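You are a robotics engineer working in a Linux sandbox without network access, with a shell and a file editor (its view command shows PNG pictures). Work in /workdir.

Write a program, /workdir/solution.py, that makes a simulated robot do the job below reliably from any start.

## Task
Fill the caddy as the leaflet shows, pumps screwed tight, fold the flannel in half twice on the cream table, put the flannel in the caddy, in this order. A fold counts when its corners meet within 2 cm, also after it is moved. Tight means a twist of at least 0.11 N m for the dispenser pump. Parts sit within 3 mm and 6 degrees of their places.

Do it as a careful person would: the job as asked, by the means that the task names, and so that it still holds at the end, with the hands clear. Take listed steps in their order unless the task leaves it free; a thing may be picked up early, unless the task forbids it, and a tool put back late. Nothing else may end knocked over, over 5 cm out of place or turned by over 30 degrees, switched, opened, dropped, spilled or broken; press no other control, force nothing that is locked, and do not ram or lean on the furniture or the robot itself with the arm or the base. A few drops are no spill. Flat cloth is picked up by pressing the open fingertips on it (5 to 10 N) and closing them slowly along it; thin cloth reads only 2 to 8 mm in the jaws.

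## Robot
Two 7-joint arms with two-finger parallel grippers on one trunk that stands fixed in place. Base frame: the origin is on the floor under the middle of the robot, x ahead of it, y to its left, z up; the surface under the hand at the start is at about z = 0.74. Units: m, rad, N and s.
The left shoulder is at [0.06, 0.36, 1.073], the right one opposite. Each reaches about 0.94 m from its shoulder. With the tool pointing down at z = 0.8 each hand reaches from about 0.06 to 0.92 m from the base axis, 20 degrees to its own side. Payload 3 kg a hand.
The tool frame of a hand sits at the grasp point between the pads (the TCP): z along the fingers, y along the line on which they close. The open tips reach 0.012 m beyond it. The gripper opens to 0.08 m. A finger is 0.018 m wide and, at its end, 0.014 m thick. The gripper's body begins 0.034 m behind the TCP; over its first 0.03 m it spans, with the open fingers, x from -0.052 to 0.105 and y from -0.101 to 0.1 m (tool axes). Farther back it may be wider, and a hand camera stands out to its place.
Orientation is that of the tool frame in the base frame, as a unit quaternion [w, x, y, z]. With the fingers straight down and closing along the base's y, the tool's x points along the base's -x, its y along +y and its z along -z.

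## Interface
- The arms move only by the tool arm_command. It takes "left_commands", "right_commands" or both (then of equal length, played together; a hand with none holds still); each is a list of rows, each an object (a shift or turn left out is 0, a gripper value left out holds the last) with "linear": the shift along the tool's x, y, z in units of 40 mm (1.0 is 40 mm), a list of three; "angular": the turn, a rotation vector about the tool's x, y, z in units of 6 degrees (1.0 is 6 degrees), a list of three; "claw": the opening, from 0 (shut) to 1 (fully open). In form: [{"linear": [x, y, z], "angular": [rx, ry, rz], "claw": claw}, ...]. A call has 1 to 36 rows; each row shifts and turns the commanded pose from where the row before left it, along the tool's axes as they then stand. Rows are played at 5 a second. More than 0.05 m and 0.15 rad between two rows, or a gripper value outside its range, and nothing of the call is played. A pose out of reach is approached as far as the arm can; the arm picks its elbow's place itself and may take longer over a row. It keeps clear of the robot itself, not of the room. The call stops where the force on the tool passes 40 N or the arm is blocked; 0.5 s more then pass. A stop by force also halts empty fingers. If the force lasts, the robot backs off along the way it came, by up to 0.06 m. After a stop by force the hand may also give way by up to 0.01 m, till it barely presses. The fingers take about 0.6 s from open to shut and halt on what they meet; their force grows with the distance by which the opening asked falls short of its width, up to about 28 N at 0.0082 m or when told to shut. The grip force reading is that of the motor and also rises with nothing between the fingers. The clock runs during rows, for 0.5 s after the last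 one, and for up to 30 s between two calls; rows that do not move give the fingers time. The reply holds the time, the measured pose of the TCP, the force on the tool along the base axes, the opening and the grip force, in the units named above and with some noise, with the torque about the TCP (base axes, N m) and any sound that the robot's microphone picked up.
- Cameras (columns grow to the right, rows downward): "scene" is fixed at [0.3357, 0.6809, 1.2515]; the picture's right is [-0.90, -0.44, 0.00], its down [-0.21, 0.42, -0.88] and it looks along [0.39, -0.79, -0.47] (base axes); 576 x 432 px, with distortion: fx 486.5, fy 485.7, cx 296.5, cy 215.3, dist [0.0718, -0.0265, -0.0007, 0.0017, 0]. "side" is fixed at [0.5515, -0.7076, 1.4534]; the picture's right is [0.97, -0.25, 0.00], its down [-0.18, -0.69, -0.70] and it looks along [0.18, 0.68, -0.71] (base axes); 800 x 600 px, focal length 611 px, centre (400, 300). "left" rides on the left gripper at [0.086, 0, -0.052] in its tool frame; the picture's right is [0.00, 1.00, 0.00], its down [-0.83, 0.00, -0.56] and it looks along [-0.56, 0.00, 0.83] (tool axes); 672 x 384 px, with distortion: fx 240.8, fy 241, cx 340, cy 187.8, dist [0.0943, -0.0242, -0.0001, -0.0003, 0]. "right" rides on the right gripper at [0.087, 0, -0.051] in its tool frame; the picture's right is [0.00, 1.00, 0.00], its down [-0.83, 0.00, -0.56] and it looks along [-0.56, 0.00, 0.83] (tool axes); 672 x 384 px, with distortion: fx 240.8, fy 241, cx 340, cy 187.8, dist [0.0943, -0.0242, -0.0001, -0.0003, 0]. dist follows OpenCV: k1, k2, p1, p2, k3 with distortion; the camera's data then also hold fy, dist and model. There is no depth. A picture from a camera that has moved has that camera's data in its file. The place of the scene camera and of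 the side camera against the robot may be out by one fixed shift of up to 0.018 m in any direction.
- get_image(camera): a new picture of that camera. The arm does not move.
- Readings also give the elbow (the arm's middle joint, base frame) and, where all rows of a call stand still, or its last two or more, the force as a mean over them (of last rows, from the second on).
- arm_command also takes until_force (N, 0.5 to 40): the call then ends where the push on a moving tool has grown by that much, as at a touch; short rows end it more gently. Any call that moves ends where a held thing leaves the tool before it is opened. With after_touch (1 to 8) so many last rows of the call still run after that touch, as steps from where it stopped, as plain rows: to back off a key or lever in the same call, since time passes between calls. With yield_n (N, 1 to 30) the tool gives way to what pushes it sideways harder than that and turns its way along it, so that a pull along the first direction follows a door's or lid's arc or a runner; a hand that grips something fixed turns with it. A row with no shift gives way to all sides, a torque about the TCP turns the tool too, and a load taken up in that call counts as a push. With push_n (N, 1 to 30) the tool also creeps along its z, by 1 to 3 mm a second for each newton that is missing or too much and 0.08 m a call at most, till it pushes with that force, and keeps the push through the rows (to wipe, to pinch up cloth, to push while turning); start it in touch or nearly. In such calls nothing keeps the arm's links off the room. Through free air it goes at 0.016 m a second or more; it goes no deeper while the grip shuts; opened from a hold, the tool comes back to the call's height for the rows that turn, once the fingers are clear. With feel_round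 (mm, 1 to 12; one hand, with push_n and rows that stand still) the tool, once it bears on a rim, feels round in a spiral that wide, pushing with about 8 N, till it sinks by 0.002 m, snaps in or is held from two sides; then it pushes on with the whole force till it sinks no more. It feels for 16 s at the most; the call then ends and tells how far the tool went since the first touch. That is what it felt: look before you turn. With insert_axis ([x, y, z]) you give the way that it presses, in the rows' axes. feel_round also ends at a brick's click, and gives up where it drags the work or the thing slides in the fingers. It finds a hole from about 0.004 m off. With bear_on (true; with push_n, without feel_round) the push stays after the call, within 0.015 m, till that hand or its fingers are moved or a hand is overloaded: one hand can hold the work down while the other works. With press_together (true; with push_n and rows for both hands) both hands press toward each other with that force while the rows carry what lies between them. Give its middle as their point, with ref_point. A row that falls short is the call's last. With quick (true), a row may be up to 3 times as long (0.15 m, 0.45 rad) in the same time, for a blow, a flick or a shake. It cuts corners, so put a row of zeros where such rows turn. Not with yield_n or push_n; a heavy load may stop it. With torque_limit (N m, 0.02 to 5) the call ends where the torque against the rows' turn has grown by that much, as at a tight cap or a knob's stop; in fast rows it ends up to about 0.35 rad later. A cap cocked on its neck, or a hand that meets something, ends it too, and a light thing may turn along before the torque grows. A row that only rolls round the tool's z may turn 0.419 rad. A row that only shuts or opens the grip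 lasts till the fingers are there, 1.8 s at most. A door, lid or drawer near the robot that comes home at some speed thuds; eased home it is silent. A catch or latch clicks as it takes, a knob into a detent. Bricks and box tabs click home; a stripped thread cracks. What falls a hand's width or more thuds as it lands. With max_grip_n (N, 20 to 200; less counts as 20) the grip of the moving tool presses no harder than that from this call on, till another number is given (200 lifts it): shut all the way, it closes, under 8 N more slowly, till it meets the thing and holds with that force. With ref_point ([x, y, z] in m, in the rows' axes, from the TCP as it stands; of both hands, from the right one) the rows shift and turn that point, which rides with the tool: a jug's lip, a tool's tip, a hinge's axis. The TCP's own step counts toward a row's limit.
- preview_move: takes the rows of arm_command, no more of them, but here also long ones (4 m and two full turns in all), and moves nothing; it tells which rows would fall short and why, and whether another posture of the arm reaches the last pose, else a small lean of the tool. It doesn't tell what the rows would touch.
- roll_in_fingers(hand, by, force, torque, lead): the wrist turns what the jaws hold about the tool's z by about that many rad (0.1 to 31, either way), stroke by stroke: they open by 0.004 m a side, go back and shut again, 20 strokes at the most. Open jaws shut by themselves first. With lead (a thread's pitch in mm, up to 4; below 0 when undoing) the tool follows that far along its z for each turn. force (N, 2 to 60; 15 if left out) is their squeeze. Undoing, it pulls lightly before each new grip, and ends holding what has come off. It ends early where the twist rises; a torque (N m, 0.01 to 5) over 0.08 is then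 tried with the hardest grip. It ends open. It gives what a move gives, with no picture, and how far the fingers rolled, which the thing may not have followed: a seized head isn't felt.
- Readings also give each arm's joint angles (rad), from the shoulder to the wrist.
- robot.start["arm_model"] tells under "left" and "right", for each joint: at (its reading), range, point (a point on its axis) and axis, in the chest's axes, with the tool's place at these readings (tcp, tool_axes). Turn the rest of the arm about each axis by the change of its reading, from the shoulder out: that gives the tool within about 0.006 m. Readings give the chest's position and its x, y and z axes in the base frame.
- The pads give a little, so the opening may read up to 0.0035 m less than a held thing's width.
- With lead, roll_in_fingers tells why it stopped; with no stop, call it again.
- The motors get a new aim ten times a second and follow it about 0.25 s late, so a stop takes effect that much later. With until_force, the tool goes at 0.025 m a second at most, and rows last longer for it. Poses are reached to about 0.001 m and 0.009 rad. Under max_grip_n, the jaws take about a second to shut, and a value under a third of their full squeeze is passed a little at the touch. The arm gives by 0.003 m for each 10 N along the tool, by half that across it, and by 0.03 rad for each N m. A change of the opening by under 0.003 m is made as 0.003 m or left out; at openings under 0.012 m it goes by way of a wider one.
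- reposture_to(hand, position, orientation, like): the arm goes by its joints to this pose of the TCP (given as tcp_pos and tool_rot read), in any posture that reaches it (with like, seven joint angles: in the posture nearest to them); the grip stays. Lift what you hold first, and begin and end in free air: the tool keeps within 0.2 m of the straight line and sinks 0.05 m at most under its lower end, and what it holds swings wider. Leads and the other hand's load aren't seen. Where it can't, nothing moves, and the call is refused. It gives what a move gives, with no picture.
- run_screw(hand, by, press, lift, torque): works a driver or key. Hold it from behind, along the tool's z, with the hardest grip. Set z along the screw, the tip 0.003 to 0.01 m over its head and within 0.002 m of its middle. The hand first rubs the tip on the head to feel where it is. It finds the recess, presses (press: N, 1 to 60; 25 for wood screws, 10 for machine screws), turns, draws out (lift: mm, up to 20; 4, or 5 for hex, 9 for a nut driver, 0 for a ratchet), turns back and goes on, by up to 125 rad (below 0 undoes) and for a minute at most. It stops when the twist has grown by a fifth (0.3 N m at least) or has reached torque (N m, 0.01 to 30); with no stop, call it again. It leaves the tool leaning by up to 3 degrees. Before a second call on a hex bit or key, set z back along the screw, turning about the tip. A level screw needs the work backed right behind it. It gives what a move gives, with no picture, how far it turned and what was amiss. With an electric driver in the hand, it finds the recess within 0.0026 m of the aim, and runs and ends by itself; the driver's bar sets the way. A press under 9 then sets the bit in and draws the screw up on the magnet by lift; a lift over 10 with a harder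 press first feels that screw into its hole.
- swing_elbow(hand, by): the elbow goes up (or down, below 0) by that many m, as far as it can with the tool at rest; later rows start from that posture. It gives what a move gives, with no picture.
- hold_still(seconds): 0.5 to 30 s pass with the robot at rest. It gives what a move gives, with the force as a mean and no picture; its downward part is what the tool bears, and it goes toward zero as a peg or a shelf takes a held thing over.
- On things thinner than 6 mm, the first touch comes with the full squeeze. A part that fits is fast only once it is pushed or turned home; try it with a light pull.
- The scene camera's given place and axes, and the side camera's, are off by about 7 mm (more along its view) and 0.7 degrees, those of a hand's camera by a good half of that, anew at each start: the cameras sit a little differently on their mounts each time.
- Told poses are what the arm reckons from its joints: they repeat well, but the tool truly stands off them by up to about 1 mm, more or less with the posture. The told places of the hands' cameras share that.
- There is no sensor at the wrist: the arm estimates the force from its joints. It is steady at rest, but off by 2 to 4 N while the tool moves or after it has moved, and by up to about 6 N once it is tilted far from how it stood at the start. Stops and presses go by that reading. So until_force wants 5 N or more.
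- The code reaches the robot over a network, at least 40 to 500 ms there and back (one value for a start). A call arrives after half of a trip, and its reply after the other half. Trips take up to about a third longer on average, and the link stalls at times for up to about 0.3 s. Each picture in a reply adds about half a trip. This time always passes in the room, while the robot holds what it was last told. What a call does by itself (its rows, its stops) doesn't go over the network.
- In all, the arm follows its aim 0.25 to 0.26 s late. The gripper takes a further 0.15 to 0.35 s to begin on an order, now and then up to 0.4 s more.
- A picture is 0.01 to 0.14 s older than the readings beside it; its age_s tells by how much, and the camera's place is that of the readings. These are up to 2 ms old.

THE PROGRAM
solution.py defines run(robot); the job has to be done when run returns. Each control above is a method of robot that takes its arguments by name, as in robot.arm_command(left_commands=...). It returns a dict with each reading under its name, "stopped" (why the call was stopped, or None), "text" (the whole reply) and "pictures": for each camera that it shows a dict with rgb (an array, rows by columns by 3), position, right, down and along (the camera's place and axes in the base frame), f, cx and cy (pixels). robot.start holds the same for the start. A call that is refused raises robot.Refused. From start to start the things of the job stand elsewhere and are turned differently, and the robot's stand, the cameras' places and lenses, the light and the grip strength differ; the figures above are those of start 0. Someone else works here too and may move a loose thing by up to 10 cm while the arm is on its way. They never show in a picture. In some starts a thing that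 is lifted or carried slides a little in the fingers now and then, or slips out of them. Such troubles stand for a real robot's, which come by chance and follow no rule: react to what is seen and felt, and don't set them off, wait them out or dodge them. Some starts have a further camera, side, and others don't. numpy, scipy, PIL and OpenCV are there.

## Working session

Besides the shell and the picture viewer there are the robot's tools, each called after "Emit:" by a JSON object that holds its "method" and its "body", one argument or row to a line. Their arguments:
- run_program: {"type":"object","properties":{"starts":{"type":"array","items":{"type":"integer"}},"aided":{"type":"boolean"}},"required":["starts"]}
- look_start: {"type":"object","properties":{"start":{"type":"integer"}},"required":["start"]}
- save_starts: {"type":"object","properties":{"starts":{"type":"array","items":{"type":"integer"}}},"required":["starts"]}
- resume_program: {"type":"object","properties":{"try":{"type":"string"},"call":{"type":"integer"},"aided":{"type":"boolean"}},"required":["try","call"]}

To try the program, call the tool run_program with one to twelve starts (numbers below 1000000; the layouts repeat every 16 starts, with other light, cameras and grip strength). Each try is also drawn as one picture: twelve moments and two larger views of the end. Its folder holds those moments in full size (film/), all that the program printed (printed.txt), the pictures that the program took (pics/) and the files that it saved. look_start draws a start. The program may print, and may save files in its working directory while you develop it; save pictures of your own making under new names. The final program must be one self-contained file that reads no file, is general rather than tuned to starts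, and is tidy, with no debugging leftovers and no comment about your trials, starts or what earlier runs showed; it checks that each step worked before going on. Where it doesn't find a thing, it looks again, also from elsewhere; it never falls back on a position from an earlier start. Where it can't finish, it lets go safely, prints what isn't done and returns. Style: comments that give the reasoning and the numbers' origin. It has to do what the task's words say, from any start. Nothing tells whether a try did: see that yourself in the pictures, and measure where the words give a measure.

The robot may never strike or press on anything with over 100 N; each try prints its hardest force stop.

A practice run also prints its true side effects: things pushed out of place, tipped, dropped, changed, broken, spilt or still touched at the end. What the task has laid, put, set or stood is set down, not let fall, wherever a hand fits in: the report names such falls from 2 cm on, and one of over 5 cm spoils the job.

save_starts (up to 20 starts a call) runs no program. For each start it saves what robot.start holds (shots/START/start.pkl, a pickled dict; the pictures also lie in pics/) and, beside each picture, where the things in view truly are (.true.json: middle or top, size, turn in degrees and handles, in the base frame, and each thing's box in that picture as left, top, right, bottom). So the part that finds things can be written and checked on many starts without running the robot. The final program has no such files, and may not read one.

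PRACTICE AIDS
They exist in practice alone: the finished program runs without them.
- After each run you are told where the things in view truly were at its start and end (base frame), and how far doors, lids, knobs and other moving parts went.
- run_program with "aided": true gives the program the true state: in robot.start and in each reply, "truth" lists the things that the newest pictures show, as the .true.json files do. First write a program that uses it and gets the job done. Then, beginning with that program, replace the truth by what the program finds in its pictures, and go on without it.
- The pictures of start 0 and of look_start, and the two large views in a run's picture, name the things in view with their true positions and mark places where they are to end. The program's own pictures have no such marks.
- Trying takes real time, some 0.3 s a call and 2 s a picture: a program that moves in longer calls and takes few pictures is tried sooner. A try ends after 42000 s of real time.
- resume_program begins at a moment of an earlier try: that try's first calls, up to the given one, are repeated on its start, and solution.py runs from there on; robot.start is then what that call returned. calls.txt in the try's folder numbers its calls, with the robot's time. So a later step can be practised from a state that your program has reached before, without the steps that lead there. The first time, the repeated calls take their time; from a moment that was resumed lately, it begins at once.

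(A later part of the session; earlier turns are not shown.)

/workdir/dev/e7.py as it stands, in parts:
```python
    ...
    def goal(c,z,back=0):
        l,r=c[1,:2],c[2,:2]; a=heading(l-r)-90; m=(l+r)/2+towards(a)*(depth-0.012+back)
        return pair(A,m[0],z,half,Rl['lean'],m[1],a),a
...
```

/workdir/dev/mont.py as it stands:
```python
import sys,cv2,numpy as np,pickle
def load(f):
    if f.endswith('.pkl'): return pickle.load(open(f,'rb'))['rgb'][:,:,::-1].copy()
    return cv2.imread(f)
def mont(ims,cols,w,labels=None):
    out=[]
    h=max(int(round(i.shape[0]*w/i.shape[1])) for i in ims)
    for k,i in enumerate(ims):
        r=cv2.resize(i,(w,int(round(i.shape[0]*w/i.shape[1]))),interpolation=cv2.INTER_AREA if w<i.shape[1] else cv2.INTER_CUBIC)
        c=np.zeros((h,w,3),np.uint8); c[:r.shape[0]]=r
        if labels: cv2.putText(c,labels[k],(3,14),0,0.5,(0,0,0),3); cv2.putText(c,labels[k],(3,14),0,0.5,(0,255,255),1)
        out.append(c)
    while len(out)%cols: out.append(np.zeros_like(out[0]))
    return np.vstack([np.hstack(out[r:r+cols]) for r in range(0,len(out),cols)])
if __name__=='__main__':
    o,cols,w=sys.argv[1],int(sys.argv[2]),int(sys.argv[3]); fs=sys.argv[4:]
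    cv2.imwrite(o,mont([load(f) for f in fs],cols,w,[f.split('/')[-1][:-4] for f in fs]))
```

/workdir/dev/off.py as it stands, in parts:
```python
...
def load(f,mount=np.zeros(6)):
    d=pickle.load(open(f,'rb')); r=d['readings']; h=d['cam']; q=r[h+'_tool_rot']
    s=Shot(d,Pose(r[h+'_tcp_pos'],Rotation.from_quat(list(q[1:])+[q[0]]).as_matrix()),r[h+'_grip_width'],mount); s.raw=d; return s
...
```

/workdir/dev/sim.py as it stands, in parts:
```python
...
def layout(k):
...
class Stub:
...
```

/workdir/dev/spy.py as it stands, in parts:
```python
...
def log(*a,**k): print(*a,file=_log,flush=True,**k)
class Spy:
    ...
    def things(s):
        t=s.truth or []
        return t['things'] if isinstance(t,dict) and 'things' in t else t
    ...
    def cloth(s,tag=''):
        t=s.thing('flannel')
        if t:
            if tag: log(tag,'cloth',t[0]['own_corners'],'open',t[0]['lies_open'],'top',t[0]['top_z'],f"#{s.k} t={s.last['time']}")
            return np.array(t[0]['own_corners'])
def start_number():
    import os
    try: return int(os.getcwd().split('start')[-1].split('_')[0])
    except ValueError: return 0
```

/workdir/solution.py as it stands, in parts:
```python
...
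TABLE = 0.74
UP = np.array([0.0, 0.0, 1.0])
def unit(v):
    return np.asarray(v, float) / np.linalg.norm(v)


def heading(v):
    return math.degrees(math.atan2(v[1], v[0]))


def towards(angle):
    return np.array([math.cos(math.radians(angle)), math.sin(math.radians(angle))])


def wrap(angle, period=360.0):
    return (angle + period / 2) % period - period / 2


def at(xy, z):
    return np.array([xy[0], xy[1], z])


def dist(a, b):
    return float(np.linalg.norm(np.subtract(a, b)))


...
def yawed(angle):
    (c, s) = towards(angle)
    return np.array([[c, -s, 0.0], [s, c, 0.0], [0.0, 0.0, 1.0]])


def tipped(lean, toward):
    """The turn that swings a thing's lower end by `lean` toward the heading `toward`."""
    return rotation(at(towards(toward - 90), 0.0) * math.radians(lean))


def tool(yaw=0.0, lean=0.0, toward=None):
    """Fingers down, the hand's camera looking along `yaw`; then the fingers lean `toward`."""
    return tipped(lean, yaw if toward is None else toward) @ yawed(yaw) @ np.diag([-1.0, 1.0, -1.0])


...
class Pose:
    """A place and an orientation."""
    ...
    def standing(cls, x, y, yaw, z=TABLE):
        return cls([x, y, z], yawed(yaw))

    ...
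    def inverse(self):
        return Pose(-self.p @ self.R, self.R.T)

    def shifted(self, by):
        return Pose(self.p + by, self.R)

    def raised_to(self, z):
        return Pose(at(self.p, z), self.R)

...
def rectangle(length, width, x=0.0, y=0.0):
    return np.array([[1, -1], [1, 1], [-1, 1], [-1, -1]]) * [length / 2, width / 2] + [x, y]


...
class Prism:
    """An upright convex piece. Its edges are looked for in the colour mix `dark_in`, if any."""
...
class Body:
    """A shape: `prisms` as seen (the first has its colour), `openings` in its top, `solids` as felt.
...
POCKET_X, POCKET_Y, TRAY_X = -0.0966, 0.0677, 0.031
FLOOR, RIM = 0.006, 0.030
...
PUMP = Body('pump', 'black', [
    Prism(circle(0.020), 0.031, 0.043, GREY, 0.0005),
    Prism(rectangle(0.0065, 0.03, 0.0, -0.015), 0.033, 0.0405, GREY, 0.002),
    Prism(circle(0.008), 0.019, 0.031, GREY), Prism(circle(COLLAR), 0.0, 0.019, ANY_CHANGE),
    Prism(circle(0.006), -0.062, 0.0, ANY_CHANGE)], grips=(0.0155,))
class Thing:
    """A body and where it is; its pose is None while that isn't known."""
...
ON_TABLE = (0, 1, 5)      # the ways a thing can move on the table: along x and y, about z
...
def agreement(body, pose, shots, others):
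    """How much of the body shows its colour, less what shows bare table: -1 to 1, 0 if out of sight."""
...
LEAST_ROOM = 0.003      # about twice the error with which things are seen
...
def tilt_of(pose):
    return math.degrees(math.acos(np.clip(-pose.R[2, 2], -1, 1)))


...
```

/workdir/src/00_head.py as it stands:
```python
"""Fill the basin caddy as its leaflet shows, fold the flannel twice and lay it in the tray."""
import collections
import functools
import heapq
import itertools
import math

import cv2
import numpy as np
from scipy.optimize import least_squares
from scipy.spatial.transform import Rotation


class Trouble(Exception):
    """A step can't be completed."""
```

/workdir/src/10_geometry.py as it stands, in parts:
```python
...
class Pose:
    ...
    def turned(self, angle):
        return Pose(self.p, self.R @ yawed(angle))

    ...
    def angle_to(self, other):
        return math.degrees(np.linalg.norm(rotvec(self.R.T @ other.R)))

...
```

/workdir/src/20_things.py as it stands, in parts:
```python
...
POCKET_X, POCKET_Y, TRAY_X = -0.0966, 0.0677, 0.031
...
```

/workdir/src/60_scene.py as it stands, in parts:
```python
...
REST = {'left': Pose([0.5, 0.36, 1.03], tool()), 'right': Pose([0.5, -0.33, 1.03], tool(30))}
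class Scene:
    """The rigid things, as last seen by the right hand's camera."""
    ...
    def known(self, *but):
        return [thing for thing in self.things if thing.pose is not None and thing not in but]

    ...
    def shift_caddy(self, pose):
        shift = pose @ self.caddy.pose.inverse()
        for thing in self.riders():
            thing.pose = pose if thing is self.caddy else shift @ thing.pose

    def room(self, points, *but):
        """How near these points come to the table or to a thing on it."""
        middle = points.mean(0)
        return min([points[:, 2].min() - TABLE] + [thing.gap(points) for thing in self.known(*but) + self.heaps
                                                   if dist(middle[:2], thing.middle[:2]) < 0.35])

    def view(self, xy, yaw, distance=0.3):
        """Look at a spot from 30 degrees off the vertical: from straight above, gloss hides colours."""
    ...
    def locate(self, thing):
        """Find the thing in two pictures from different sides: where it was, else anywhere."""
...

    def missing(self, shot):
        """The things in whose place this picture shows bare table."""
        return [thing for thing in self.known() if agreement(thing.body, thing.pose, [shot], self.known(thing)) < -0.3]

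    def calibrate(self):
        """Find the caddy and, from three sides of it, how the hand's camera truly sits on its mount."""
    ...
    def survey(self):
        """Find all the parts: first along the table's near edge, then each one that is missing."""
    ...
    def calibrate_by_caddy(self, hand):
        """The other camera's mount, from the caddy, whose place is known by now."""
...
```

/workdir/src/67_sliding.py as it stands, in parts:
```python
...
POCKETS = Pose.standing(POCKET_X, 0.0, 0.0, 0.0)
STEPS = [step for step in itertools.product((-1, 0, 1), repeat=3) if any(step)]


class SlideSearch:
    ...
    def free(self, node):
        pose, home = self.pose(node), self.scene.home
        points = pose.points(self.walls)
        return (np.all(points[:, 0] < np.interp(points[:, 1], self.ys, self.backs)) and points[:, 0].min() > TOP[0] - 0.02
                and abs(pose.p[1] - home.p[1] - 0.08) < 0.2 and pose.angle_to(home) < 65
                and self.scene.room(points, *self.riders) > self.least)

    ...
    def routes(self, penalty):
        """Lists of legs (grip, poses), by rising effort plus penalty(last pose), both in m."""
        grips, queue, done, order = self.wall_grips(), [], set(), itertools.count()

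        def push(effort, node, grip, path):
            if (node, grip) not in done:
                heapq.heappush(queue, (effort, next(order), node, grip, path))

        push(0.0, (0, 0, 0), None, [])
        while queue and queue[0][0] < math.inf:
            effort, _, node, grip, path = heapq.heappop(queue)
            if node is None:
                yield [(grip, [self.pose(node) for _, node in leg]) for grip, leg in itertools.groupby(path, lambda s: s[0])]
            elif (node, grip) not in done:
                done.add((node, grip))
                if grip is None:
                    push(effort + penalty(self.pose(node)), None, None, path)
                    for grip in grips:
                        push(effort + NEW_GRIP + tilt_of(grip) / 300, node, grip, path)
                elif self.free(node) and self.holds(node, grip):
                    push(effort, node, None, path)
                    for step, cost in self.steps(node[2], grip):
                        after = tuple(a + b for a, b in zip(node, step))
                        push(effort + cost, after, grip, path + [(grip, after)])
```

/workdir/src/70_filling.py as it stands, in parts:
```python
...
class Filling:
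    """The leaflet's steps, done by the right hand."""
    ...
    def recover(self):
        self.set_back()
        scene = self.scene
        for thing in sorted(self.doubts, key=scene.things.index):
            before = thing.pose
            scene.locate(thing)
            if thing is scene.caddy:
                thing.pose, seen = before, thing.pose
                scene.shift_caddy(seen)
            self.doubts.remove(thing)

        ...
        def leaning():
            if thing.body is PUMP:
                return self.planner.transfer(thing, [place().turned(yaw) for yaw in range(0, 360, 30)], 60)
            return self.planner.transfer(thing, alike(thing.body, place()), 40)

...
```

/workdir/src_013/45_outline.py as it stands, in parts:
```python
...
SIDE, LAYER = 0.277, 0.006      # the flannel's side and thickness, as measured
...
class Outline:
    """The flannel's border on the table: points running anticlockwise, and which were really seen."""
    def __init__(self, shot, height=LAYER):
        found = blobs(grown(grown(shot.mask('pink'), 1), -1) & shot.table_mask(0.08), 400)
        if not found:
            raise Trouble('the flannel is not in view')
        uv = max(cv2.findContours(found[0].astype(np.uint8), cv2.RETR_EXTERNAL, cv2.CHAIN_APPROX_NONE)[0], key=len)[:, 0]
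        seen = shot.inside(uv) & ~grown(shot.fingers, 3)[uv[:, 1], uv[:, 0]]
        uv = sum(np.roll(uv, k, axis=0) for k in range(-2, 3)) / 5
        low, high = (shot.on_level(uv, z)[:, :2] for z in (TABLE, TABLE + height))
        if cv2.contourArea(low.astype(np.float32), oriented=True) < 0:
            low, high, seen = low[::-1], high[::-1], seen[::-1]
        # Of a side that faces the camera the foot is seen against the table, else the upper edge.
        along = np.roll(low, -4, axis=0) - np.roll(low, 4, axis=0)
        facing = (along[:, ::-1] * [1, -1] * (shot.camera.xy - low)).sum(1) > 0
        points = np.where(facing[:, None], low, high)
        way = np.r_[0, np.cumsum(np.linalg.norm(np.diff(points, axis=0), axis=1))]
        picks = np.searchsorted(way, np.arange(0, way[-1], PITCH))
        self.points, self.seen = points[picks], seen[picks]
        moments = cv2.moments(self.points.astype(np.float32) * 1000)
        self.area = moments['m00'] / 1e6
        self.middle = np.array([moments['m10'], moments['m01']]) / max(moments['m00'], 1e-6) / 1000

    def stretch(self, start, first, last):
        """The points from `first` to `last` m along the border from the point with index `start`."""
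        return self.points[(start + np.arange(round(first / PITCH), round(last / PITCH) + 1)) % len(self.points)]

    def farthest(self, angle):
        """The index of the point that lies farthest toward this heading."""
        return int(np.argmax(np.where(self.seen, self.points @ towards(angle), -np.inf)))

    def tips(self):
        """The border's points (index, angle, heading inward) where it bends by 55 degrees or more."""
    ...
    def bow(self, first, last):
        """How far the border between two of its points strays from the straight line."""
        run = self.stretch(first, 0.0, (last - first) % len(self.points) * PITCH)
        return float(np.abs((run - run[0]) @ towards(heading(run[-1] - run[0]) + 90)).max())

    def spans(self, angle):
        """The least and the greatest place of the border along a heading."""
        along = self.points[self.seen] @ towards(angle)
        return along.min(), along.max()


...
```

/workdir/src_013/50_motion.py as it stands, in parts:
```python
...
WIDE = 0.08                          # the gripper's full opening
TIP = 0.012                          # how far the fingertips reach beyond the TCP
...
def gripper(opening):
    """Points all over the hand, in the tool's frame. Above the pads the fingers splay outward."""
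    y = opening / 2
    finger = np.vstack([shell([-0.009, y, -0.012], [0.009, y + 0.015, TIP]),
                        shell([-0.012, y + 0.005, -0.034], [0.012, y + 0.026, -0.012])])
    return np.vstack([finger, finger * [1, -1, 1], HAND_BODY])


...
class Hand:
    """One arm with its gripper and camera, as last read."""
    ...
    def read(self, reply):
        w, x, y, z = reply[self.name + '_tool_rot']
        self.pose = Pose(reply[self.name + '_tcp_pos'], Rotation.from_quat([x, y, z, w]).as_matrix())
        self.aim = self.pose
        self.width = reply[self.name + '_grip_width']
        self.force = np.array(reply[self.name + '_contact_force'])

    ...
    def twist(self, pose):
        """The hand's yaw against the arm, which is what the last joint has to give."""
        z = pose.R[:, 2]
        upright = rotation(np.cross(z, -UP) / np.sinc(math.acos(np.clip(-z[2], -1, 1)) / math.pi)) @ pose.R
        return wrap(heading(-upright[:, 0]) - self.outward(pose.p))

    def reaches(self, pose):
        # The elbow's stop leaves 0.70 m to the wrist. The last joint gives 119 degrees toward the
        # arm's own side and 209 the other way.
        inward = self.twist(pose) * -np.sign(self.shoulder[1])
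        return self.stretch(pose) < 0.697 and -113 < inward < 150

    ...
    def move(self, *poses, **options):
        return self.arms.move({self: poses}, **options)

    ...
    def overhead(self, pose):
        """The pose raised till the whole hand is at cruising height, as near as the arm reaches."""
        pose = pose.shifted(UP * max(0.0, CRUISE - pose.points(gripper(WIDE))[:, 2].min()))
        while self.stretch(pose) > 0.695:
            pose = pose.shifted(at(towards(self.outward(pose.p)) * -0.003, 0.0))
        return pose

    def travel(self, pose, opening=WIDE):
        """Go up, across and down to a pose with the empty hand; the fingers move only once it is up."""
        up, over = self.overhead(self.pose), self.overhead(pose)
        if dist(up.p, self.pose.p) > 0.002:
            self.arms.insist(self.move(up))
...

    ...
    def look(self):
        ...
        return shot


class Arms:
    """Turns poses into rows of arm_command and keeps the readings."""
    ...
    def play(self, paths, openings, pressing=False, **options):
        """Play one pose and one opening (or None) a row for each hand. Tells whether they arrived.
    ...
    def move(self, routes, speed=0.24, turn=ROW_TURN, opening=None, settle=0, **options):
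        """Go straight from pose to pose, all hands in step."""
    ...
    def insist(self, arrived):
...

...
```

View /workdir/v/a.png

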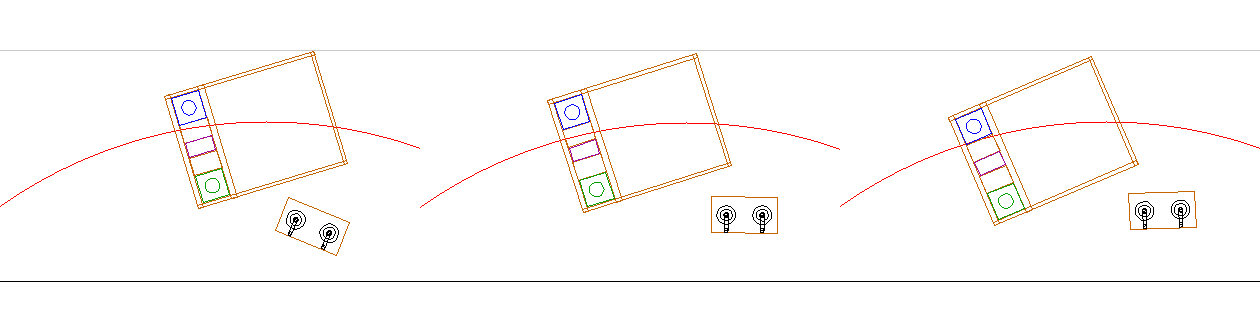

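```bash
cd /workdir && python3 - <<'E'
def sub(f,a,b):
    s=open(f).read(); assert s.count(a)==1,(f,a,s.count(a)); open(f,'w').write(s.replace(a,b))
f='src/67_sliding.py'
sub(f,"STEPS = [step for step in itertools.product((-1, 0, 1), repeat=3) if any(step)]\n",
"""# Steps to the neighbours on the grid, and knight's moves: a grip allows only some 25 degrees of direction.
STEPS = ([step for step in itertools.product((-1, 0, 1), repeat=3) if any(step)]
         + [(x, y, 0) for x, y in itertools.product((-2, -1, 1, 2), repeat=2) if abs(x) != abs(y)])
""")
sub(f,"""                        push(effort + cost, after, grip, path + [(grip, after)])
""","""                        if max(map(abs, step)) < 2 or self.free(tuple(np.add(node, after) / 2)):
                            push(effort + cost, after, grip, path + [(grip, after)])
""")
E
cat > src/80_flannel.py <<'E'
# ---------------------------------------------------------------------------------------------
# Folding the flannel
# ---------------------------------------------------------------------------------------------
# How an edge of 1, 2 or 4 layers is pinched: the opening; the outer finger's gap from the edge;
# how much higher the inner fingertip stands, which is the cloth's pressed thickness; the most lean.
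PINCHES = {1: (0.05, 0.009, 0.0035, 20), 2: (0.058, 0.009, 0.0065, 20), 4: (0.078, 0.011, 0.012, 9)}
HELD = 0.0015           # each layer keeps the shut jaws at least so far apart
FINGER = 0.014          # a fingertip's thickness
# The outline after 0, 1 and 2 folds: its short side (from, to) and its long side (from, to). The
# upper bounds are passed where the corners lie more than about 2 cm apart.
SHAPES = [(0.265, 0.3, 0.265, 0.3), (0.125, 0.153, 0.27, 0.303), (0.12, 0.153, 0.13, 0.164)]


def jaw(xy, z, inward, side, lean=0.0):
    """The pose for an edge: closing along the heading `inward`, the camera to that side of it (1: left)."""
    return Pose(at(xy, z), tool(inward - 90 * side, lean, inward))


def folds_in(outline):
    """How many folds the outline shows, or None if it isn't a neat rectangle."""
    short, long = outline.sides
    for folds, (a, b, c, d) in enumerate(SHAPES):
        if a < short < b and c < long < d and outline.area > 0.84 * short * long:
            return folds
    return None


def near_hem(outline):
    """The left and right corner of a hem that lies free toward the robot, or None."""
    found = []
    for (i, _, _), (j, _, _) in itertools.permutations(outline.tips(), 2):
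        left, right = outline.points[i], outline.points[j]
        inward = wrap(heading(left - right) - 90)
        if 0.225 < dist(left, right) < 0.295 and abs(inward) < 40 and (outline.middle - left) @ towards(inward) > 0:
            found.append((outline.bow(i, j) + 0.3 * abs(dist(left, right) - SIDE), (left, right)))
    return min(found, key=lambda hem: hem[0], default=(0, None))[1]


class Folding:
    """The flannel is spread and folded by both hands, watched by the left one's camera."""

    def __init__(self, arms, scene):
        self.arms, self.scene = arms, scene
        self.left, self.right = arms.hands
        self.sides = {self.left: 1, self.right: -1}
        self.line = 0.135       # the y about which it is spread: both arms reach far enough there
        self.last_y = 0.27      # where to look for it first: it lies to the left of the caddy
        self.folds = 0

    def overview(self):
        """The flannel's whole outline from above."""
        left, right = self.left, self.right
        for y in (self.last_y, 0.15, 0.4, -0.1):
            self.arms.insist(self.arms.move({left: [left.overhead(left.pose), Pose([0.66, y, 1.02], tool())],
                                             right: [right.overhead(right.pose), REST['right']]}, opening=WIDE, settle=1))
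            with contextlib.suppress(Trouble):
                outline = Outline(left.look(), LAYER * 2 ** self.folds)
                if outline.seen.mean() > 0.97:
                    self.last_y = outline.middle[1]
                    return outline
        raise Trouble('the flannel was not found')

    def keep_clear(self):
        """Note where the flannel lies, so that the caddy isn't slid into it."""
        polygon = cv2.boxPoints(cv2.minAreaRect(self.overview().points.astype(np.float32))).astype(float)
        self.scene.heaps = [Thing(Body('flannel', 'pink', [Prism(polygon, 0.0, 0.04)]), Pose.standing(0, 0, 0))]
        self.left.travel(REST['left'])

    def carry(self, stages, layers=1, **options):
        """Move the hands that hold the flannel from stage to stage; they must still hold it then."""
        arrived = self.arms.move({hand: [stage[hand] for stage in stages] for hand in stages[0]}, **options)
        if any(hand.width < HELD * layers for hand in stages[0]):
            raise Trouble('the flannel is not between the fingers')
        self.arms.insist(arrived or not self.arms.stopped)

    def pinch(self, spots, layers):
        """Take the flannel by its edge. spots: {hand: (point on the edge, heading inward, side)}.

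        The inner fingertip presses on the cloth and stays put, so that the cloth doesn't shift. The
        outer one slides along the table and shoves the edge up against it. The hand leans so that
        both tips bear at once; aiming 3 to 6 mm too deep gives the 5 to 10 N a tip that this takes.
        """
        opening, gap, step, most_lean = PINCHES[layers]
        sink, shut = 0.002 + 0.001 * layers, 0.0045 * layers

        def stance(point, inward, side, width):
            lean = min(math.degrees(math.asin(step / (width + FINGER))), most_lean)
            cos, sin = towards(lean)
            return jaw(point + towards(inward) * (opening - gap - cos * width / 2 - TIP * sin),
                       TABLE + sin * (width / 2 + FINGER) + TIP * cos - sink, inward, side, lean)

        widths = np.linspace(opening, shut, 1 + math.ceil((opening - shut) / 0.006))
        paths = {hand: [stance(*spot, width) for width in widths] for hand, spot in spots.items()}
        for hand, path in paths.items():
            self.check_room(hand, path[0], opening)
        self.arms.insist(self.arms.move({hand: [path[0].shifted(UP * 0.05), path[0].shifted(UP * 0.012)]
                                         for hand, path in paths.items()}, opening=opening, settle=1))
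        self.arms.insist(self.arms.move({hand: path[:1] for hand, path in paths.items()},
                                        speed=0.04, settle=1, pressing=True))
        # The fingers start a row later than the arm, so the first row only lifts a hair.
        paths = {hand: [path[0].shifted(UP * 0.0002)] + path[1:] for hand, path in paths.items()}
        if self.arms.play(paths, [*widths[1:], 0.0], pressing=True):
            self.arms.play({hand: [hand.aim] * 2 for hand in spots}, [None] * 2, pressing=True)
        else:
            self.arms.grip(list(spots), 0.0)
        self.carry([{hand: hand.aim.shifted(UP * 0.025) for hand in spots}], layers, speed=0.08)

    def check_room(self, hand, pose, opening):
        points = pose.points(gripper(opening))
        if hand.stretch(pose) > 0.7 or any(thing.gap(points) < LEAST_ROOM for thing in self.scene.known()):
            raise Trouble('the flannel lies where the hand cannot take it')

    def let_go(self, inward, opening, share=1.0):
        """Open so that the finger on the `inward` side stays put, or by that share, and doesn't drag the cloth."""
        steps = np.array([1, 2, 3, 4, 4, 4]) / 4
        self.arms.play({hand: [hand.aim.shifted(at(-towards(angle) * share * opening / 2 * k, 0.0012 * k)) for k in steps]
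                        for hand, angle in inward.items()}, [*(0.006 + opening * steps[:4]), None, None])

    def put_down(self):
        """After a trouble: lay down what a hand still holds, over the table, and let go."""
        holders = [hand for hand in self.sides if HELD < hand.width < 0.03]
        if holders and min(hand.pose.p[2] for hand in holders) > TABLE + 0.08:
            hand = holders[0]
            other, side = next(other for other in self.sides if other is not hand), self.sides[hand]
            other.grip(WIDE)
            other.move(other.overhead(other.pose), REST[other.name])
            hand.move(hand.leaning(at(hand.pose.xy, 1.1), 0), hand.leaning([0.7, self.line + side * 0.15, 1.1], 0),
                      hand.leaning([0.66, self.line - side * 0.1, TABLE + 0.03], 90 * side), speed=0.15)
            holders, self.folds = [hand], 0
        for hand in holders:
            hand.move(hand.pose.raised_to(TABLE + 0.032), speed=0.1)
            hand.grip(0.05)

    def drag_out(self, outline):
        """Take a heap by its sharpest near corner and drag that along the table's edge, past the
        middle. The cloth trails out behind it, with a hem toward the robot."""
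        hand, options = self.left, []
        for k, angle, inward in outline.tips():
            tip = outline.points[k]
            pose = Pose(at(tip + towards(inward) * 0.023, TABLE + 0.0135), tool(heading(outline.middle - tip) + 6))
            options += [(angle + 400 * tip[0], tip, pose) for pose in (pose, pose.turned(180)) if hand.reaches(pose)][:1]
        if not options:
            raise Trouble('no corner of the flannel is within reach')
        _, tip, pose = min(options, key=lambda option: option[0])
        self.check_room(hand, pose, 0.04)
        hand.travel(pose.raised_to(TABLE + 0.09), 0.04)
        if np.linalg.norm(Outline(hand.look()).points - tip, axis=1).min() > 0.012:
            raise Trouble('the flannel is not where it was')
        hand.move(pose.raised_to(TABLE + 0.028), settle=1)
        hand.move(pose, speed=0.04, settle=1, pressing=True)
        # Rows that move a hair keep their 0.2 s, so the fingers close along the cloth in 1.2 s.
        if not self.arms.play({hand: [pose.shifted(UP * 0.0003 * (k % 2)) for k in range(8)]},
                              [*np.linspace(0.04, 0.0, 7)[1:], None, None], pressing=True):
            hand.grip(0.0)
        way = ((tip[0] - 0.022, tip[1] - 0.005, -30), (0.645, self.line + 0.195, 30),
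               (0.645, self.line + 0.09, 80), (0.66, self.line - 0.11, 100))
        self.last_y = self.line
        self.carry([{hand: Pose([x, y, TABLE + 0.025], tool(yaw))} for x, y, yaw in way], speed=0.15)
        hand.grip(0.06)

    def take_hem(self, left, right):
        """Pinch a hem near both its corners, after a close look at each. Returns half the hands' distance."""
        inward, across = heading(left - right) - 90, unit(left - right)
        self.arms.insist(self.arms.move(
            {hand: [jaw(corner - across * side * 0.022 + towards(inward) * 0.02, TABLE + 0.1, inward, side)]
             for (hand, side), corner in zip(self.sides.items(), (left, right))}, opening=0.05, settle=1))
        seen = [Outline(hand.look()).corner(inward + side * 135)[0] for hand, side in self.sides.items()]
        if max(dist(seen[0], left), dist(seen[1], right)) > 0.035:
            raise Trouble('the flannel is not where it was')
        left, right = seen
        inward, across = heading(left - right) - 90, unit(left - right)
        # The two hands can't come nearer to each other than 0.222 m.
        inset = float(np.clip((dist(left, right) - 0.222) / 2, 0.008, 0.025))
        self.pinch({hand: (corner - across * side * inset, inward, side)
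                    for (hand, side), corner in zip(self.sides.items(), seen)}, 1)
        return dist(left, right) / 2 - inset

    def abreast(self, half, x, z, lean=0, y=None, inward=0):
        """Both hands side by side, leaning more where they must to reach."""
        poses = {}
        for hand, side in self.sides.items():
            xy = np.array([x, self.line if y is None else y]) + towards(inward + 90) * side * half
            pose = jaw(xy, z, inward, side, lean)
            poses[hand] = pose if hand.stretch(pose) < 0.695 else hand.leaning(pose.p, inward - 90 * side, least=lean)
        return poses

    def hang(self, half):
        """Let the flannel hang free just off the table's edge, where its creases fall out. Drawn
        forward from there, it comes over the edge flat."""
        self.last_y = self.line
        self.carry([{hand: hand.pose.raised_to(TABLE + 0.13) for hand in self.sides}, self.abreast(half, 0.63, 1.04),
                    self.abreast(half, 0.52, 1.04), self.abreast(half, 0.52, 0.97)], speed=0.15, settle=2)

    def spread(self, left, right):
        half = max(self.take_hem(left, right) + 0.003, 0.111)
        self.hang(half)
        self.carry([self.abreast(half, 0.62, 0.93), self.abreast(half, 0.8, 0.8, 25), self.abreast(half, 0.84, 0.785, 30)],
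                   speed=0.13)
        self.arms.grip(self.arms.hands, 0.05)

    def first_fold(self, left, right):
        """Lay the flannel out from its hem till the other hem lies on the table, then bring the held
        one back onto that. The last 6 cm go by two looks at the lower corners."""
        half = self.take_hem(left, right) + 0.0015
        self.hang(half)
        self.carry([self.abreast(half, 0.62, 0.93), self.abreast(half, 0.812, 0.84, 20), self.abreast(half, 0.715, 0.8)],
                   speed=0.12, settle=1)
        # The pinched hem falls 40.5 mm in front of the TCP, and 10 mm to the left, once let go.
        for short, z in ((0.018, 0.778), (0.0, 0.775)):
            left, right = (lower_corner(hand.look(), 0, -90 * side) for hand, side in self.sides.items())
            inward = heading(left - right) - 90
            if abs(dist(left, right) - SIDE) > 0.03 or abs(wrap(inward)) > 20:
                raise Trouble('the lower hem does not lie flat')
            x, y = (left + right) / 2 + towards(inward) * (0.0405 + short) - towards(inward + 90) * 0.01
            self.carry([self.abreast(half, x, z, 0, y, inward)], speed=0.07, settle=1)
        self.let_go({hand: inward for hand in self.sides}, 0.045)
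        self.folds = 1

    def second_fold(self, outline):
        """Take the left end by both layers, about midway, and lay it on the right end."""
        hand = self.left
        left, right = (outline.points[outline.farthest(angle)] for angle in (135, -135))
        inward = heading(right - left)
        ahead, back, depth = towards(inward + 90), -towards(inward), 0.06
        self.arms.insist(hand.move(jaw(left + ahead * depth - back * 0.02, TABLE + 0.11, inward, -1), opening=0.05, settle=1))
        close = Outline(hand.look(), 2 * LAYER)
        corner = close.points[close.farthest(inward - 135)]
        if dist(corner, left) > 0.035:
            raise Trouble('the flannel is not where it was')
        self.pinch({hand: (close.edge_point(corner, ahead, depth, back), inward, -1)}, 2)

        def over(xy, z):
            return {hand: jaw(xy + ahead * depth, z, inward, -1)}

        # The pinched end falls 44 mm beyond the TCP once let go.
        middle = (corner + right) / 2
        self.carry([over(middle + back * 0.045, 0.835), over(middle - back * 0.005, 0.84),
                    over(right + back * 0.066, 0.797)], speed=0.1, settle=1)
        with contextlib.suppress(Trouble):
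            seen = lower_corner(hand.look(), inward + 180, inward + 90)
            right = seen if dist(seen, right) < 0.03 else right
        self.carry([over(right + back * 0.044, 0.785)], speed=0.06, settle=1)
        self.let_go({hand: inward + 180}, 0.055, 0.7)
        hand.move(hand.pose.shifted(at(-back * 0.02, 0.05)), speed=0.08)
        self.folds = 2

    def fold(self):
        """Take the flannel, step by step as it is seen to lie, to two folds. Returns its outline then."""
        self.scene.heaps = []
        bottles = max(thing.middle[1] for thing in self.scene.load) + 0.03
        # The hand that holds the right corner needs 0.1 m beside that corner.
        self.line = max(0.135, bottles + SIDE / 2 + 0.096)
        for _ in range(9):
            outline = self.overview()
            folds = folds_in(outline)
            self.folds = folds if folds is not None and folds <= self.folds else 0
            (left, left_fault), (right, right_fault) = outline.corner(135), outline.corner(-135)
            if self.folds == 2:
                return outline
            if self.folds == 1:
                self.second_fold(outline)
            elif max(left_fault, right_fault) < 0.005 and 0.265 < dist(left, right) < 0.295 and outline.area > 0.055:
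                self.first_fold(left, right)
            elif near_hem(outline):
                self.spread(*near_hem(outline))
            else:
                self.drag_out(outline)
        raise Trouble('the flannel does not come to lie neatly')

    def lay_in_tray(self):
        """Carry the folded flannel by its near edge, close to the loose corners, so that the layers
        can't shift. It is lowered onto the tray's far side and drawn back till it lies flat."""
        hand, scene = self.right, self.scene
        outline = self.fold()
        self.left.travel(REST['left'])
        scene.relocate(scene.caddy)
        inward = wrap(outline.yaw, 90)
        ahead, leftward, depth = towards(inward), towards(inward + 90), T['d3']
        corner = outline.points[outline.farthest(inward - 135)]
        hand.travel(jaw(corner + leftward * depth + ahead * 0.03, TABLE + 0.11, inward, -1))
        close = Outline(hand.look(), 0.022)
        if dist(close.points[close.farthest(inward - 135)], corner) > 0.035:
            raise Trouble('the flannel is not where it was')
        edge = close.edge_point(close.points[close.farthest(inward - 135)], leftward, depth, -ahead)
        self.pinch({hand: (edge, inward, -1)}, 4)
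        grip, final = edge + ahead * 0.06, scene.caddy.pose.yaw + 90
        away = towards(final)
        end = (scene.caddy.pose.points([TRAY_X, 0.004, 0.0]) + yawed(final - inward) @ at(grip - outline.middle, 0.0))[:2]

        def over(xy, z, angle=final):
            return {hand: hand.leaning(at(xy, z), angle + 90)}

        # At 1.04 m its lower edge passes over the pumps.
        self.carry([over(grip + ahead * 0.03, 0.83, inward), over(grip + ahead * 0.05, 0.95, inward),
                    over(grip + ahead * 0.02, 1.04, inward)], 4, speed=0.1)
        self.carry([over(end + away * 0.05, 1.04), over(end + away * 0.09, 0.95), over(end + away * 0.09, 0.9)], 4,
                   speed=0.15, settle=3)
        self.carry([over(end + away * 0.085, 0.862), over(end + away * 0.012, 0.805), over(end, 0.795), over(end, T['z3'])], 4,
                   speed=0.07, settle=1, pressing=True)
        e=away; R=hand; A=self.arms
        w0=R.width; n=8; W=0.07; c0=R.aim.R[:,1]*np.sign(R.aim.R[:2,1]@e); inner=R.aim.p+c0*w0/2+R.aim.R[:,2]*TIP; path=[]
        for tilt in range(T['tilt3'],-1,-2):
            path=[]
            for k in list(range(0,n+1))+[n]:
                wk=w0+(W-w0)*k/n; Rk=tipped(tilt*k/n,final+180)@R.aim.R; ck=Rk[:,1]*np.sign(Rk[:2,1]@e); path.append(Pose(inner-ck*wk/2-Rk[:,2]*TIP+[0,0,0.0002*(k==0)],Rk))
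            if R.stretch(path[-1])<0.697: break
        A.play({R:path},[w0+(W-w0)*k/n for k in range(1,n+1)]+[None]*2,pressing=True)
        hand.move(hand.aim.shifted(UP * 0.06), speed=0.08)

    def check_in_tray(self):
        caddy = self.scene.caddy.pose
        outline = Outline(self.scene.view(caddy.points([TRAY_X, 0.0, 0.0])[:2], 0), FLOOR + 4 * LAYER)
        if dist(outline.middle, caddy.points([TRAY_X, 0.0, 0.0])[:2]) > 0.035 or outline.sides[1] > 0.19:
            raise Trouble('the flannel does not lie neatly in the tray')


E
cat > src/90_run.py <<'E'
# ---------------------------------------------------------------------------------------------
# The job
# ---------------------------------------------------------------------------------------------
def retried(step, recover, tries):
    """Run a step; after a trouble, recover and run it again."""
    for attempt in range(tries):
        try:
            if attempt:
                recover()
            return step()
        except Trouble as trouble:
            if attempt == tries - 1:
                raise
            print('Trying again:', trouble)


def run(robot):
    arms = Arms(robot)
    scene = Scene(arms.right)
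    filling, folding = Filling(arms, scene), Folding(arms, scene)

    def look_round():
        folding.keep_clear()
        scene.calibrate()
        scene.survey()
        scene.calibrate_by_caddy(arms.left)

    # The leaflet's order: the soap, both bottles, both pumps. The far pump goes first, so that the
    # near one isn't in the hand's way.
    rigid = [('find the things', look_round)]
    rigid += [(f'put the {part.body.name} in its pocket', functools.partial(filling.put_in, part))
              for part in (scene.soap, scene.wash, scene.lotion)]
    rigid += [(f'screw a pump onto the {bottle.body.name}', functools.partial(filling.fit_pump, bottle))
              for bottle in (scene.lotion, scene.wash)]
    rigid += [('slide the caddy back', filling.put_back)]
    steps = [(name, step, filling.recover, filling.set_back, 7) for name, step in rigid]
    steps += [(name, step, folding.put_down, folding.put_down, tries) for name, step, tries in (
        ('fold the flannel twice', folding.fold, 7), ('lay the flannel in the caddy', folding.lay_in_tray, 4),
        ('see it lie neatly there', folding.check_in_tray, 1))]

    for done, (_, step, recover, let_go, tries) in enumerate(steps):
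        try:
            retried(step, recover, tries)
        except (Trouble, robot.Refused) as trouble:
            print(f'Stopped: {trouble}. Not done:', '; '.join(name for name, *_ in steps[done:]))
            with contextlib.suppress(Trouble, robot.Refused):
                let_go()
            break
    for hand in arms.hands:
        with contextlib.suppress(Trouble, robot.Refused):
            hand.travel(REST[hand.name])
E
python3 - <<'E'
def sub(f,a,b):
    s=open(f).read(); assert s.count(a)==1,(f,a,s.count(a)); open(f,'w').write(s.replace(a,b))
sub('/workdir/src/00_head.py',"import collections\n","import collections\nimport contextlib\n")
f='/workdir/src/45_outline.py'
sub(f,"""/ max(moments['m00'], 1e-6) / 1000
""","""/ max(moments['m00'], 1e-6) / 1000
        _, sides, self.yaw = cv2.minAreaRect(self.points.astype(np.float32) * 1000)
        self.sides = np.sort(sides) / 1000
""")
s=open(f).read()
a=s.index("    def spans(")
s=s[:a]+'''    def edge_point(self, corner, direction, distance, outward):
        """The border's outermost point about so far from a corner along an edge."""
        offsets = self.points[self.seen] - corner
        near = offsets[np.abs(offsets @ direction - distance) < 0.015]
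        if not len(near):
            raise Trouble("the flannel's edge is not in view")
        return corner + direction * distance + outward * (near @ outward).max()


def lower_corner(shot, toward_crease, inward):
    """From a hand that holds a flap: the lower layer's corner on its side.

    The lower hem's foot is seen on the table. The flap's side stands in the upright plane through
    that line, so sight lines are cut with the plane and only those near the table are kept.
    """
    outline = Outline(shot, 0.0)
    u, v = towards(toward_crease), towards(inward)
    points = outline.points[outline.seen]
    corner = points[np.argmin(points @ (u + 3 * v))]
    along, across = (points - corner) @ u, (points - corner) @ v
    foot = (along > 0.02) & (along < 0.1) & (np.abs(across) < 0.025)
    if foot.sum() < 20:
        raise Trouble('the lower hem is not in view')
    slope, offset = np.polyfit(along[foot], across[foot], 1)
    u, v = unit(u + slope * v), unit(v - slope * u)
    eye = shot.camera.xy
    share = ((corner - eye) @ v + offset) / np.maximum((points - eye) @ v, 1e-3)
    cut = eye + (points - eye) * share[:, None]
    low = np.abs((shot.camera.p[2] - TABLE) * (1 - share)) < 0.008
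    return u * np.min((cut @ u)[low], initial=corner @ u + 0.02) + v * (corner @ v + offset)


'''
open(f,'w').write(s)
sub('/workdir/src/70_filling.py',"""        scene = self.scene
        for thing in sorted(self.doubts, key=scene.things.index):
            before = thing.pose
            scene.locate(thing)
            if thing is scene.caddy:
                thing.pose, seen = before, thing.pose
                scene.shift_caddy(seen)
""","""        for thing in sorted(self.doubts, key=self.scene.things.index):
            self.scene.relocate(thing)
""")
sub('/workdir/src/60_scene.py','''    def missing(''','''    def relocate(self, thing):
        """Locate a thing anew. What stands in the caddy has moved with it."""
        before = thing.pose
        self.locate(thing)
        if thing is self.caddy:
            thing.pose, seen = before, thing.pose
            self.shift_caddy(seen)

    def missing(''')
s=open('/workdir/src/50_motion.py').read().rstrip('\n')+'\n\n\n'; open('/workdir/src/50_motion.py','w').write(s)
E
cat > dev/r3.py <<'E'
# ---- instrumented full run
NAMES={'caddy':'caddy','soap':'soap bar','hand wash':'hand wash bottle','hand lotion':'hand lotion bottle','pump holder':'pump holder','pump':'dispenser pump'}
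def err(thing,pose=None):
    pose=pose or thing.pose; b=thing.body
    if pose is None: return b.name+' None'
    c=pose.points([0,-0.007,-0.0095] if b is PUMP else [0,0,b.corners[:,2].max()/2]); ts=S.thing(NAMES[b.name])
    if not ts: return b.name+' at %s y%.0f'%(c.round(3),pose.yaw)
    t=min(ts,key=lambda t:dist(t['centre'],c)); e=(c-np.array(t['centre']))*1000
    return '%s e=%.1f,%.1f,%.1f y%.1f tilt %s/%.1f'%(b.name,*e,wrap(pose.yaw-t['yaw'],b.symmetry),t.get('tilt'),math.degrees(math.acos(min(1,pose.R[2,2]))))
def now(): return '#%d t=%.0f'%(S.k,S.last['time'])
def spy_on(cls,name,after,before=None):
    f=getattr(cls,name)
    def g(self,*a,**k):
        if before: before(self,*a,**k)
        try: r=f(self,*a,**k)
        except Trouble as e:
            if not getattr(e,'told',0): log('  !',name,e,now()); e.told=1
            raise
        after(self,r,*a,**k); return r
    g.__name__=name; setattr(cls,name,g)
def gaps(c): return np.round(sorted(np.linalg.norm((c[i]-c[j])[:2])*1000 for i in range(4) for j in range(i))).astype(int).tolist()
SUMMARY=[]
def cloth_note(tag,o=None):
    c=S.cloth(tag)
    log(tag,now(),'gaps',c is not None and gaps(c),o and ('sides',o.sides,'area %.4f'%o.area,'folds',folds_in(o),o.middle)); return c
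def instrument():
    f0=align
    def al(body,pose,shots,others=(),frame=None,ways=ON_TABLE,**k):
        p,q=f0(body,pose,shots,others,frame,ways,**k); al.all.append(round(q,2))
        if 'mount' in k: log('  mount q%.2f'%q,k['mount'])
        return p,q
    al.all=[]; globals()['align']=al
    spy_on(Scene,'best_fit',lambda s,r,t,st,sh,*a: log('  fit',r,sorted(al.all)[-3:],t.pose is not None and ('a%.2f '%agreement(t.body,t.pose,sh,s.known(t))+err(t))),lambda *a:al.all.clear())
    spy_on(Scene,'survey',lambda s,r: log('survey',*[err(t) for t in s.things],now(),sep='\n  '))
    spy_on(Scene,'calibrate_by_caddy',lambda s,r,h: pickle.dump({'right':s.hand.mount,'left':h.mount},open('mounts.pkl','wb')))
    spy_on(Filling,'refit_in_hand',lambda s,r,sh: log('  jaws',al.all,s.was,'->',err(s.carried.thing)),lambda s,sh:(al.all.clear(),setattr(s,'was',err(s.carried.thing))))
    spy_on(Filling,'move_to',lambda s,r,t,*a: log('moved',t.body.name,now()),lambda s,t,r,*a: log('move',t.body.name,'cost %.0f w %.3f op %.3f pick'%(r.cost,r.width,r.opening),(t.pose@r.held.inverse()).p,round(s.hand.twist(t.pose@r.held.inverse())),round(tilt_of(t.pose@r.held.inverse())),'put',round(s.hand.twist(r.goal@r.held.inverse())),round(tilt_of(r.goal@r.held.inverse())),now()))
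    spy_on(Filling,'slide',lambda s,r,g,P: log('slid',r,'grip',g.p,round(g.yaw),round(tilt_of(g)),'miss',(s.scene.caddy.pose.xy-P[-1].xy).round(3),round(s.scene.caddy.pose.yaw-P[-1].yaw),'to',P[-1].xy,round(P[-1].yaw),now()))
    spy_on(Filling,'descend',lambda s,r,p,f: log('  descend',r,'dz %.1f'%(1000*(s.hand.pose.p[2]-p.p[2])),'w',s.hand.width,s.hand.force,now()))
    spy_on(Filling,'screw',lambda s,r,*a,**k: log('screw',r,s.arms.stopped,s.hand.pose.p,now()))
    for n in('put_in','fit_pump','put_back','recover'): spy_on(Filling,n,lambda s,r,*a,n=n: log('DONE',n,*[x.body.name for x in a],now()))
    spy_on(Filling,'fit_pump',lambda s,r,b: (s.hand.travel(s.hand.overhead(s.hand.pose)),s.hand.look(),log('pump end',err(s.scene.load[-1]),err(b))))
    spy_on(Folding,'overview',lambda s,r: cloth_note('over%d'%s.folds,r))
    for n in('drag_out','spread','first_fold','second_fold','lay_in_tray','put_down'): spy_on(Folding,n,lambda s,r,*a,n=n: log('DONE',n,now()))
    spy_on(Folding,'pinch',lambda s,r,sp,l: log('  pinched',l,[h.width for h in sp],now()))
    spy_on(Folding,'check_in_tray',lambda s,r: SUMMARY.append((lambda c:c is not None and gaps(c)[-1])(cloth_note('end'))))
    def lc(*a,f=lower_corner): r=f(*a); log('  lower corner',r); S.cloth('  '); return r
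    globals()['lower_corner']=lc
_run=run
def run(robot):
    global S,T
    S=Spy(robot); t0=time.time(); instrument(); k=start_number()
    T=[dict(d3=0.03,z3=0.79,tilt3=0),dict(d3=0.05,z3=0.774,tilt3=14)][k%2]
    try: _run(S)
    except Exception as e: log(traceback.format_exc()); print('EXC',str(e)[:80])
    print(SUMMARY,round(time.time()-t0),S.last['time'])
E
cat src/[0-9]*.py dev/spy.py dev/r3.py > solution.py; python3 -m py_compile solution.py && ./py dev/sim.py '[25,27,32]'
```

```text
25 SLIDE(-30,-98,30) soap 0/-47 wash 0/-13 tion 9/-29 SLIDE(0,40,0) SLIDE(-77,226,29) pump 0/-17 pump 0/-11 SLIDE(77,-186,-29) SLIDE(30,18,-29) off 0,0,0 low 3.4 [] t171 cpu20
27 soap 0/45 wash 0/-43 tion 9/-26 SLIDE(-76,56,-10) pump 0/6 pump 0/11 SLIDE(56,-56,10) off -19,0,0 low 3.0 [] t121 cpu5
32 SLIDE(-52,15,29) soap 9/-3 wash 0/-17 tion 0/-101 pump 0/8 pump 0/-16 SLIDE(0,19,0) SLIDE(32,-15,-30) off -20,19,0 low 3.4 [] t147 cpu12
```

```bash
cd /workdir && cat > dev/simcloth.py <<'E'
from sim import *
import off
d='/workdir/runs/011_start%s/'%sys.argv[1]; M=pickle.load(open(d+'mounts.pkl','rb'))
seq=iter('heap heap heap brought a0hl a0hr spread0 bhl bhr halfl halfr nearl nearr fold1 chl arc2 fold2 fold2 dhr end'.split())
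def look(h):
    t=next(seq); s=load(d+f'shot_{t}.pkl',M[h.name]); assert s.raw['cam']==h.name,t
    print(t,'pose diff',(h.pose.p-s.hand.p)*1000,round(h.pose.angle_to(s.hand),1)); return s
Hand.look=look
off.T=dict(d3=0.03,z3=0.79,tilt3=0)
k=int(sys.argv[1])%16; st=Stub(k); A=st.A=Arms(st); sc=st.sc=Scene(A.right); st.sliding=True; st.w=0.007
sc.caddy.pose=layout(k)[0]; sc.lotion.pose=sc.caddy.pose@Pose.standing(POCKET_X,POCKET_Y,0,FLOOR); sc.load=[sc.lotion]
F=Folding(A,sc); F.keep_clear(); print(sc.room(np.array([[0.77,0.28,0.76]])),sc.room(np.array([[0.77,0.0,0.76]])))
F.fold(); F.lay_in_tray(); F.check_in_tray(); print(st.notes,st.s['time'],F.line)
E
./py dev/simcloth.py 0;  ./py dev/simcloth.py 4 | tail -12
```

```text
heap pose diff [1.2 0.4 0.1] 0.3
-0.019999999999999983 0.020000000000000018
heap pose diff [1.2  8.99 0.1 ] 0.3
heap pose diff [  48.33  102.12 -189.9 ] 52.7
brought pose diff [ 1.3 -0.7  0.6] 0.4
a0hl pose diff [1.6  2.99 0.4 ] 0.9
a0hr pose diff [ 5.27 -2.99 -1.6 ] 1.1
spread0 pose diff [ 0.5 -0.8 -0.4] 0.4
bhl pose diff [ 0.13 -0.63  0.1 ] 0.3
bhr pose diff [1.08 0.09 1.2 ] 0.3
halfl pose diff [0.1  0.42 0.1 ] 0.3
halfr pose diff [0.   3.18 0.6 ] 0.3
nearl pose diff [ 0.51 -2.01  0.1 ] 0.4
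nearr pose diff [ 0.96  1.48 -1.1 ] 0.5
fold1 pose diff [-0.6 -0.4 -0.9] 0.2
chl pose diff [17.    1.14  1.  ] 0.5
arc2 pose diff [14.72 -0.39 -0.2 ] 0.7
fold2 pose diff [-0.8  52.86 -0.3 ] 0.3
fold2 pose diff [ -0.8  -12.89  -0.3 ] 0.3
dhr pose diff [-19.22   0.32   0.6 ] 89.8
end pose diff [-21.6   -6.05  31.92] 6.7
[('FAR', array([0.66, 0.08, 0.77]), 0.578, 119), ('FAR', array([0.66, 0.05, 0.77]), 0.592, 124), ('FAR', array([0.66, 0.03, 0.77]), 0.607, 129), ('FAR', array([0.66, 0.03, 0.77]), 0.607, 129), ('FAR', array([0.66, 0.03, 0.81]), 0.602, 129), ('FAR', array([0.66, 0.03, 0.86]), 0.599, 129), ('FAR', array([0.66, 0.03, 0.9 ]), 0.6, 129), ('FAR', array([0.66, 0.03, 0.91]), 0.597, 121)] 138.4 0.135
halfl pose diff [-0.2  -0.48 -0.2 ] 0.3
halfr pose diff [ 0.1   1.38 -0.3 ] 0.2
nearl pose diff [-0.38 -1.27  0.  ] 0.2
nearr pose diff [-0.25  1.49 -0.4 ] 0.4
fold1 pose diff [1.2 0.8 0.1] 0.4
chl pose diff [14.66 -0.99  0.  ] 0.3
arc2 pose diff [15.07 -0.79 -1.3 ] 0.3
fold2 pose diff [-0.4  56.84  0.  ] 0.3
fold2 pose diff [-0.4  -7.73  0.  ] 0.3
dhr pose diff [-1.8   1.62 -0.5 ] 0.5
end pose diff [-31.25   1.72  31.52] 4.0
[('FAR', array([0.66, 0.08, 0.77]), 0.578, 119), ('FAR', array([0.66, 0.05, 0.77]), 0.592, 124), ('FAR', array([0.66, 0.03, 0.77]), 0.608, 129), ('FAR', array([0.66, 0.03, 0.77]), 0.608, 129), ('FAR', array([0.66, 0.03, 0.81]), 0.602, 129), ('FAR', array([0.66, 0.03, 0.86]), 0.599, 129), ('FAR', array([0.66, 0.03, 0.9 ]), 0.6, 129), ('FAR', array([0.66, 0.03, 0.91]), 0.597, 121)] 139.20000000000002 0.135
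```

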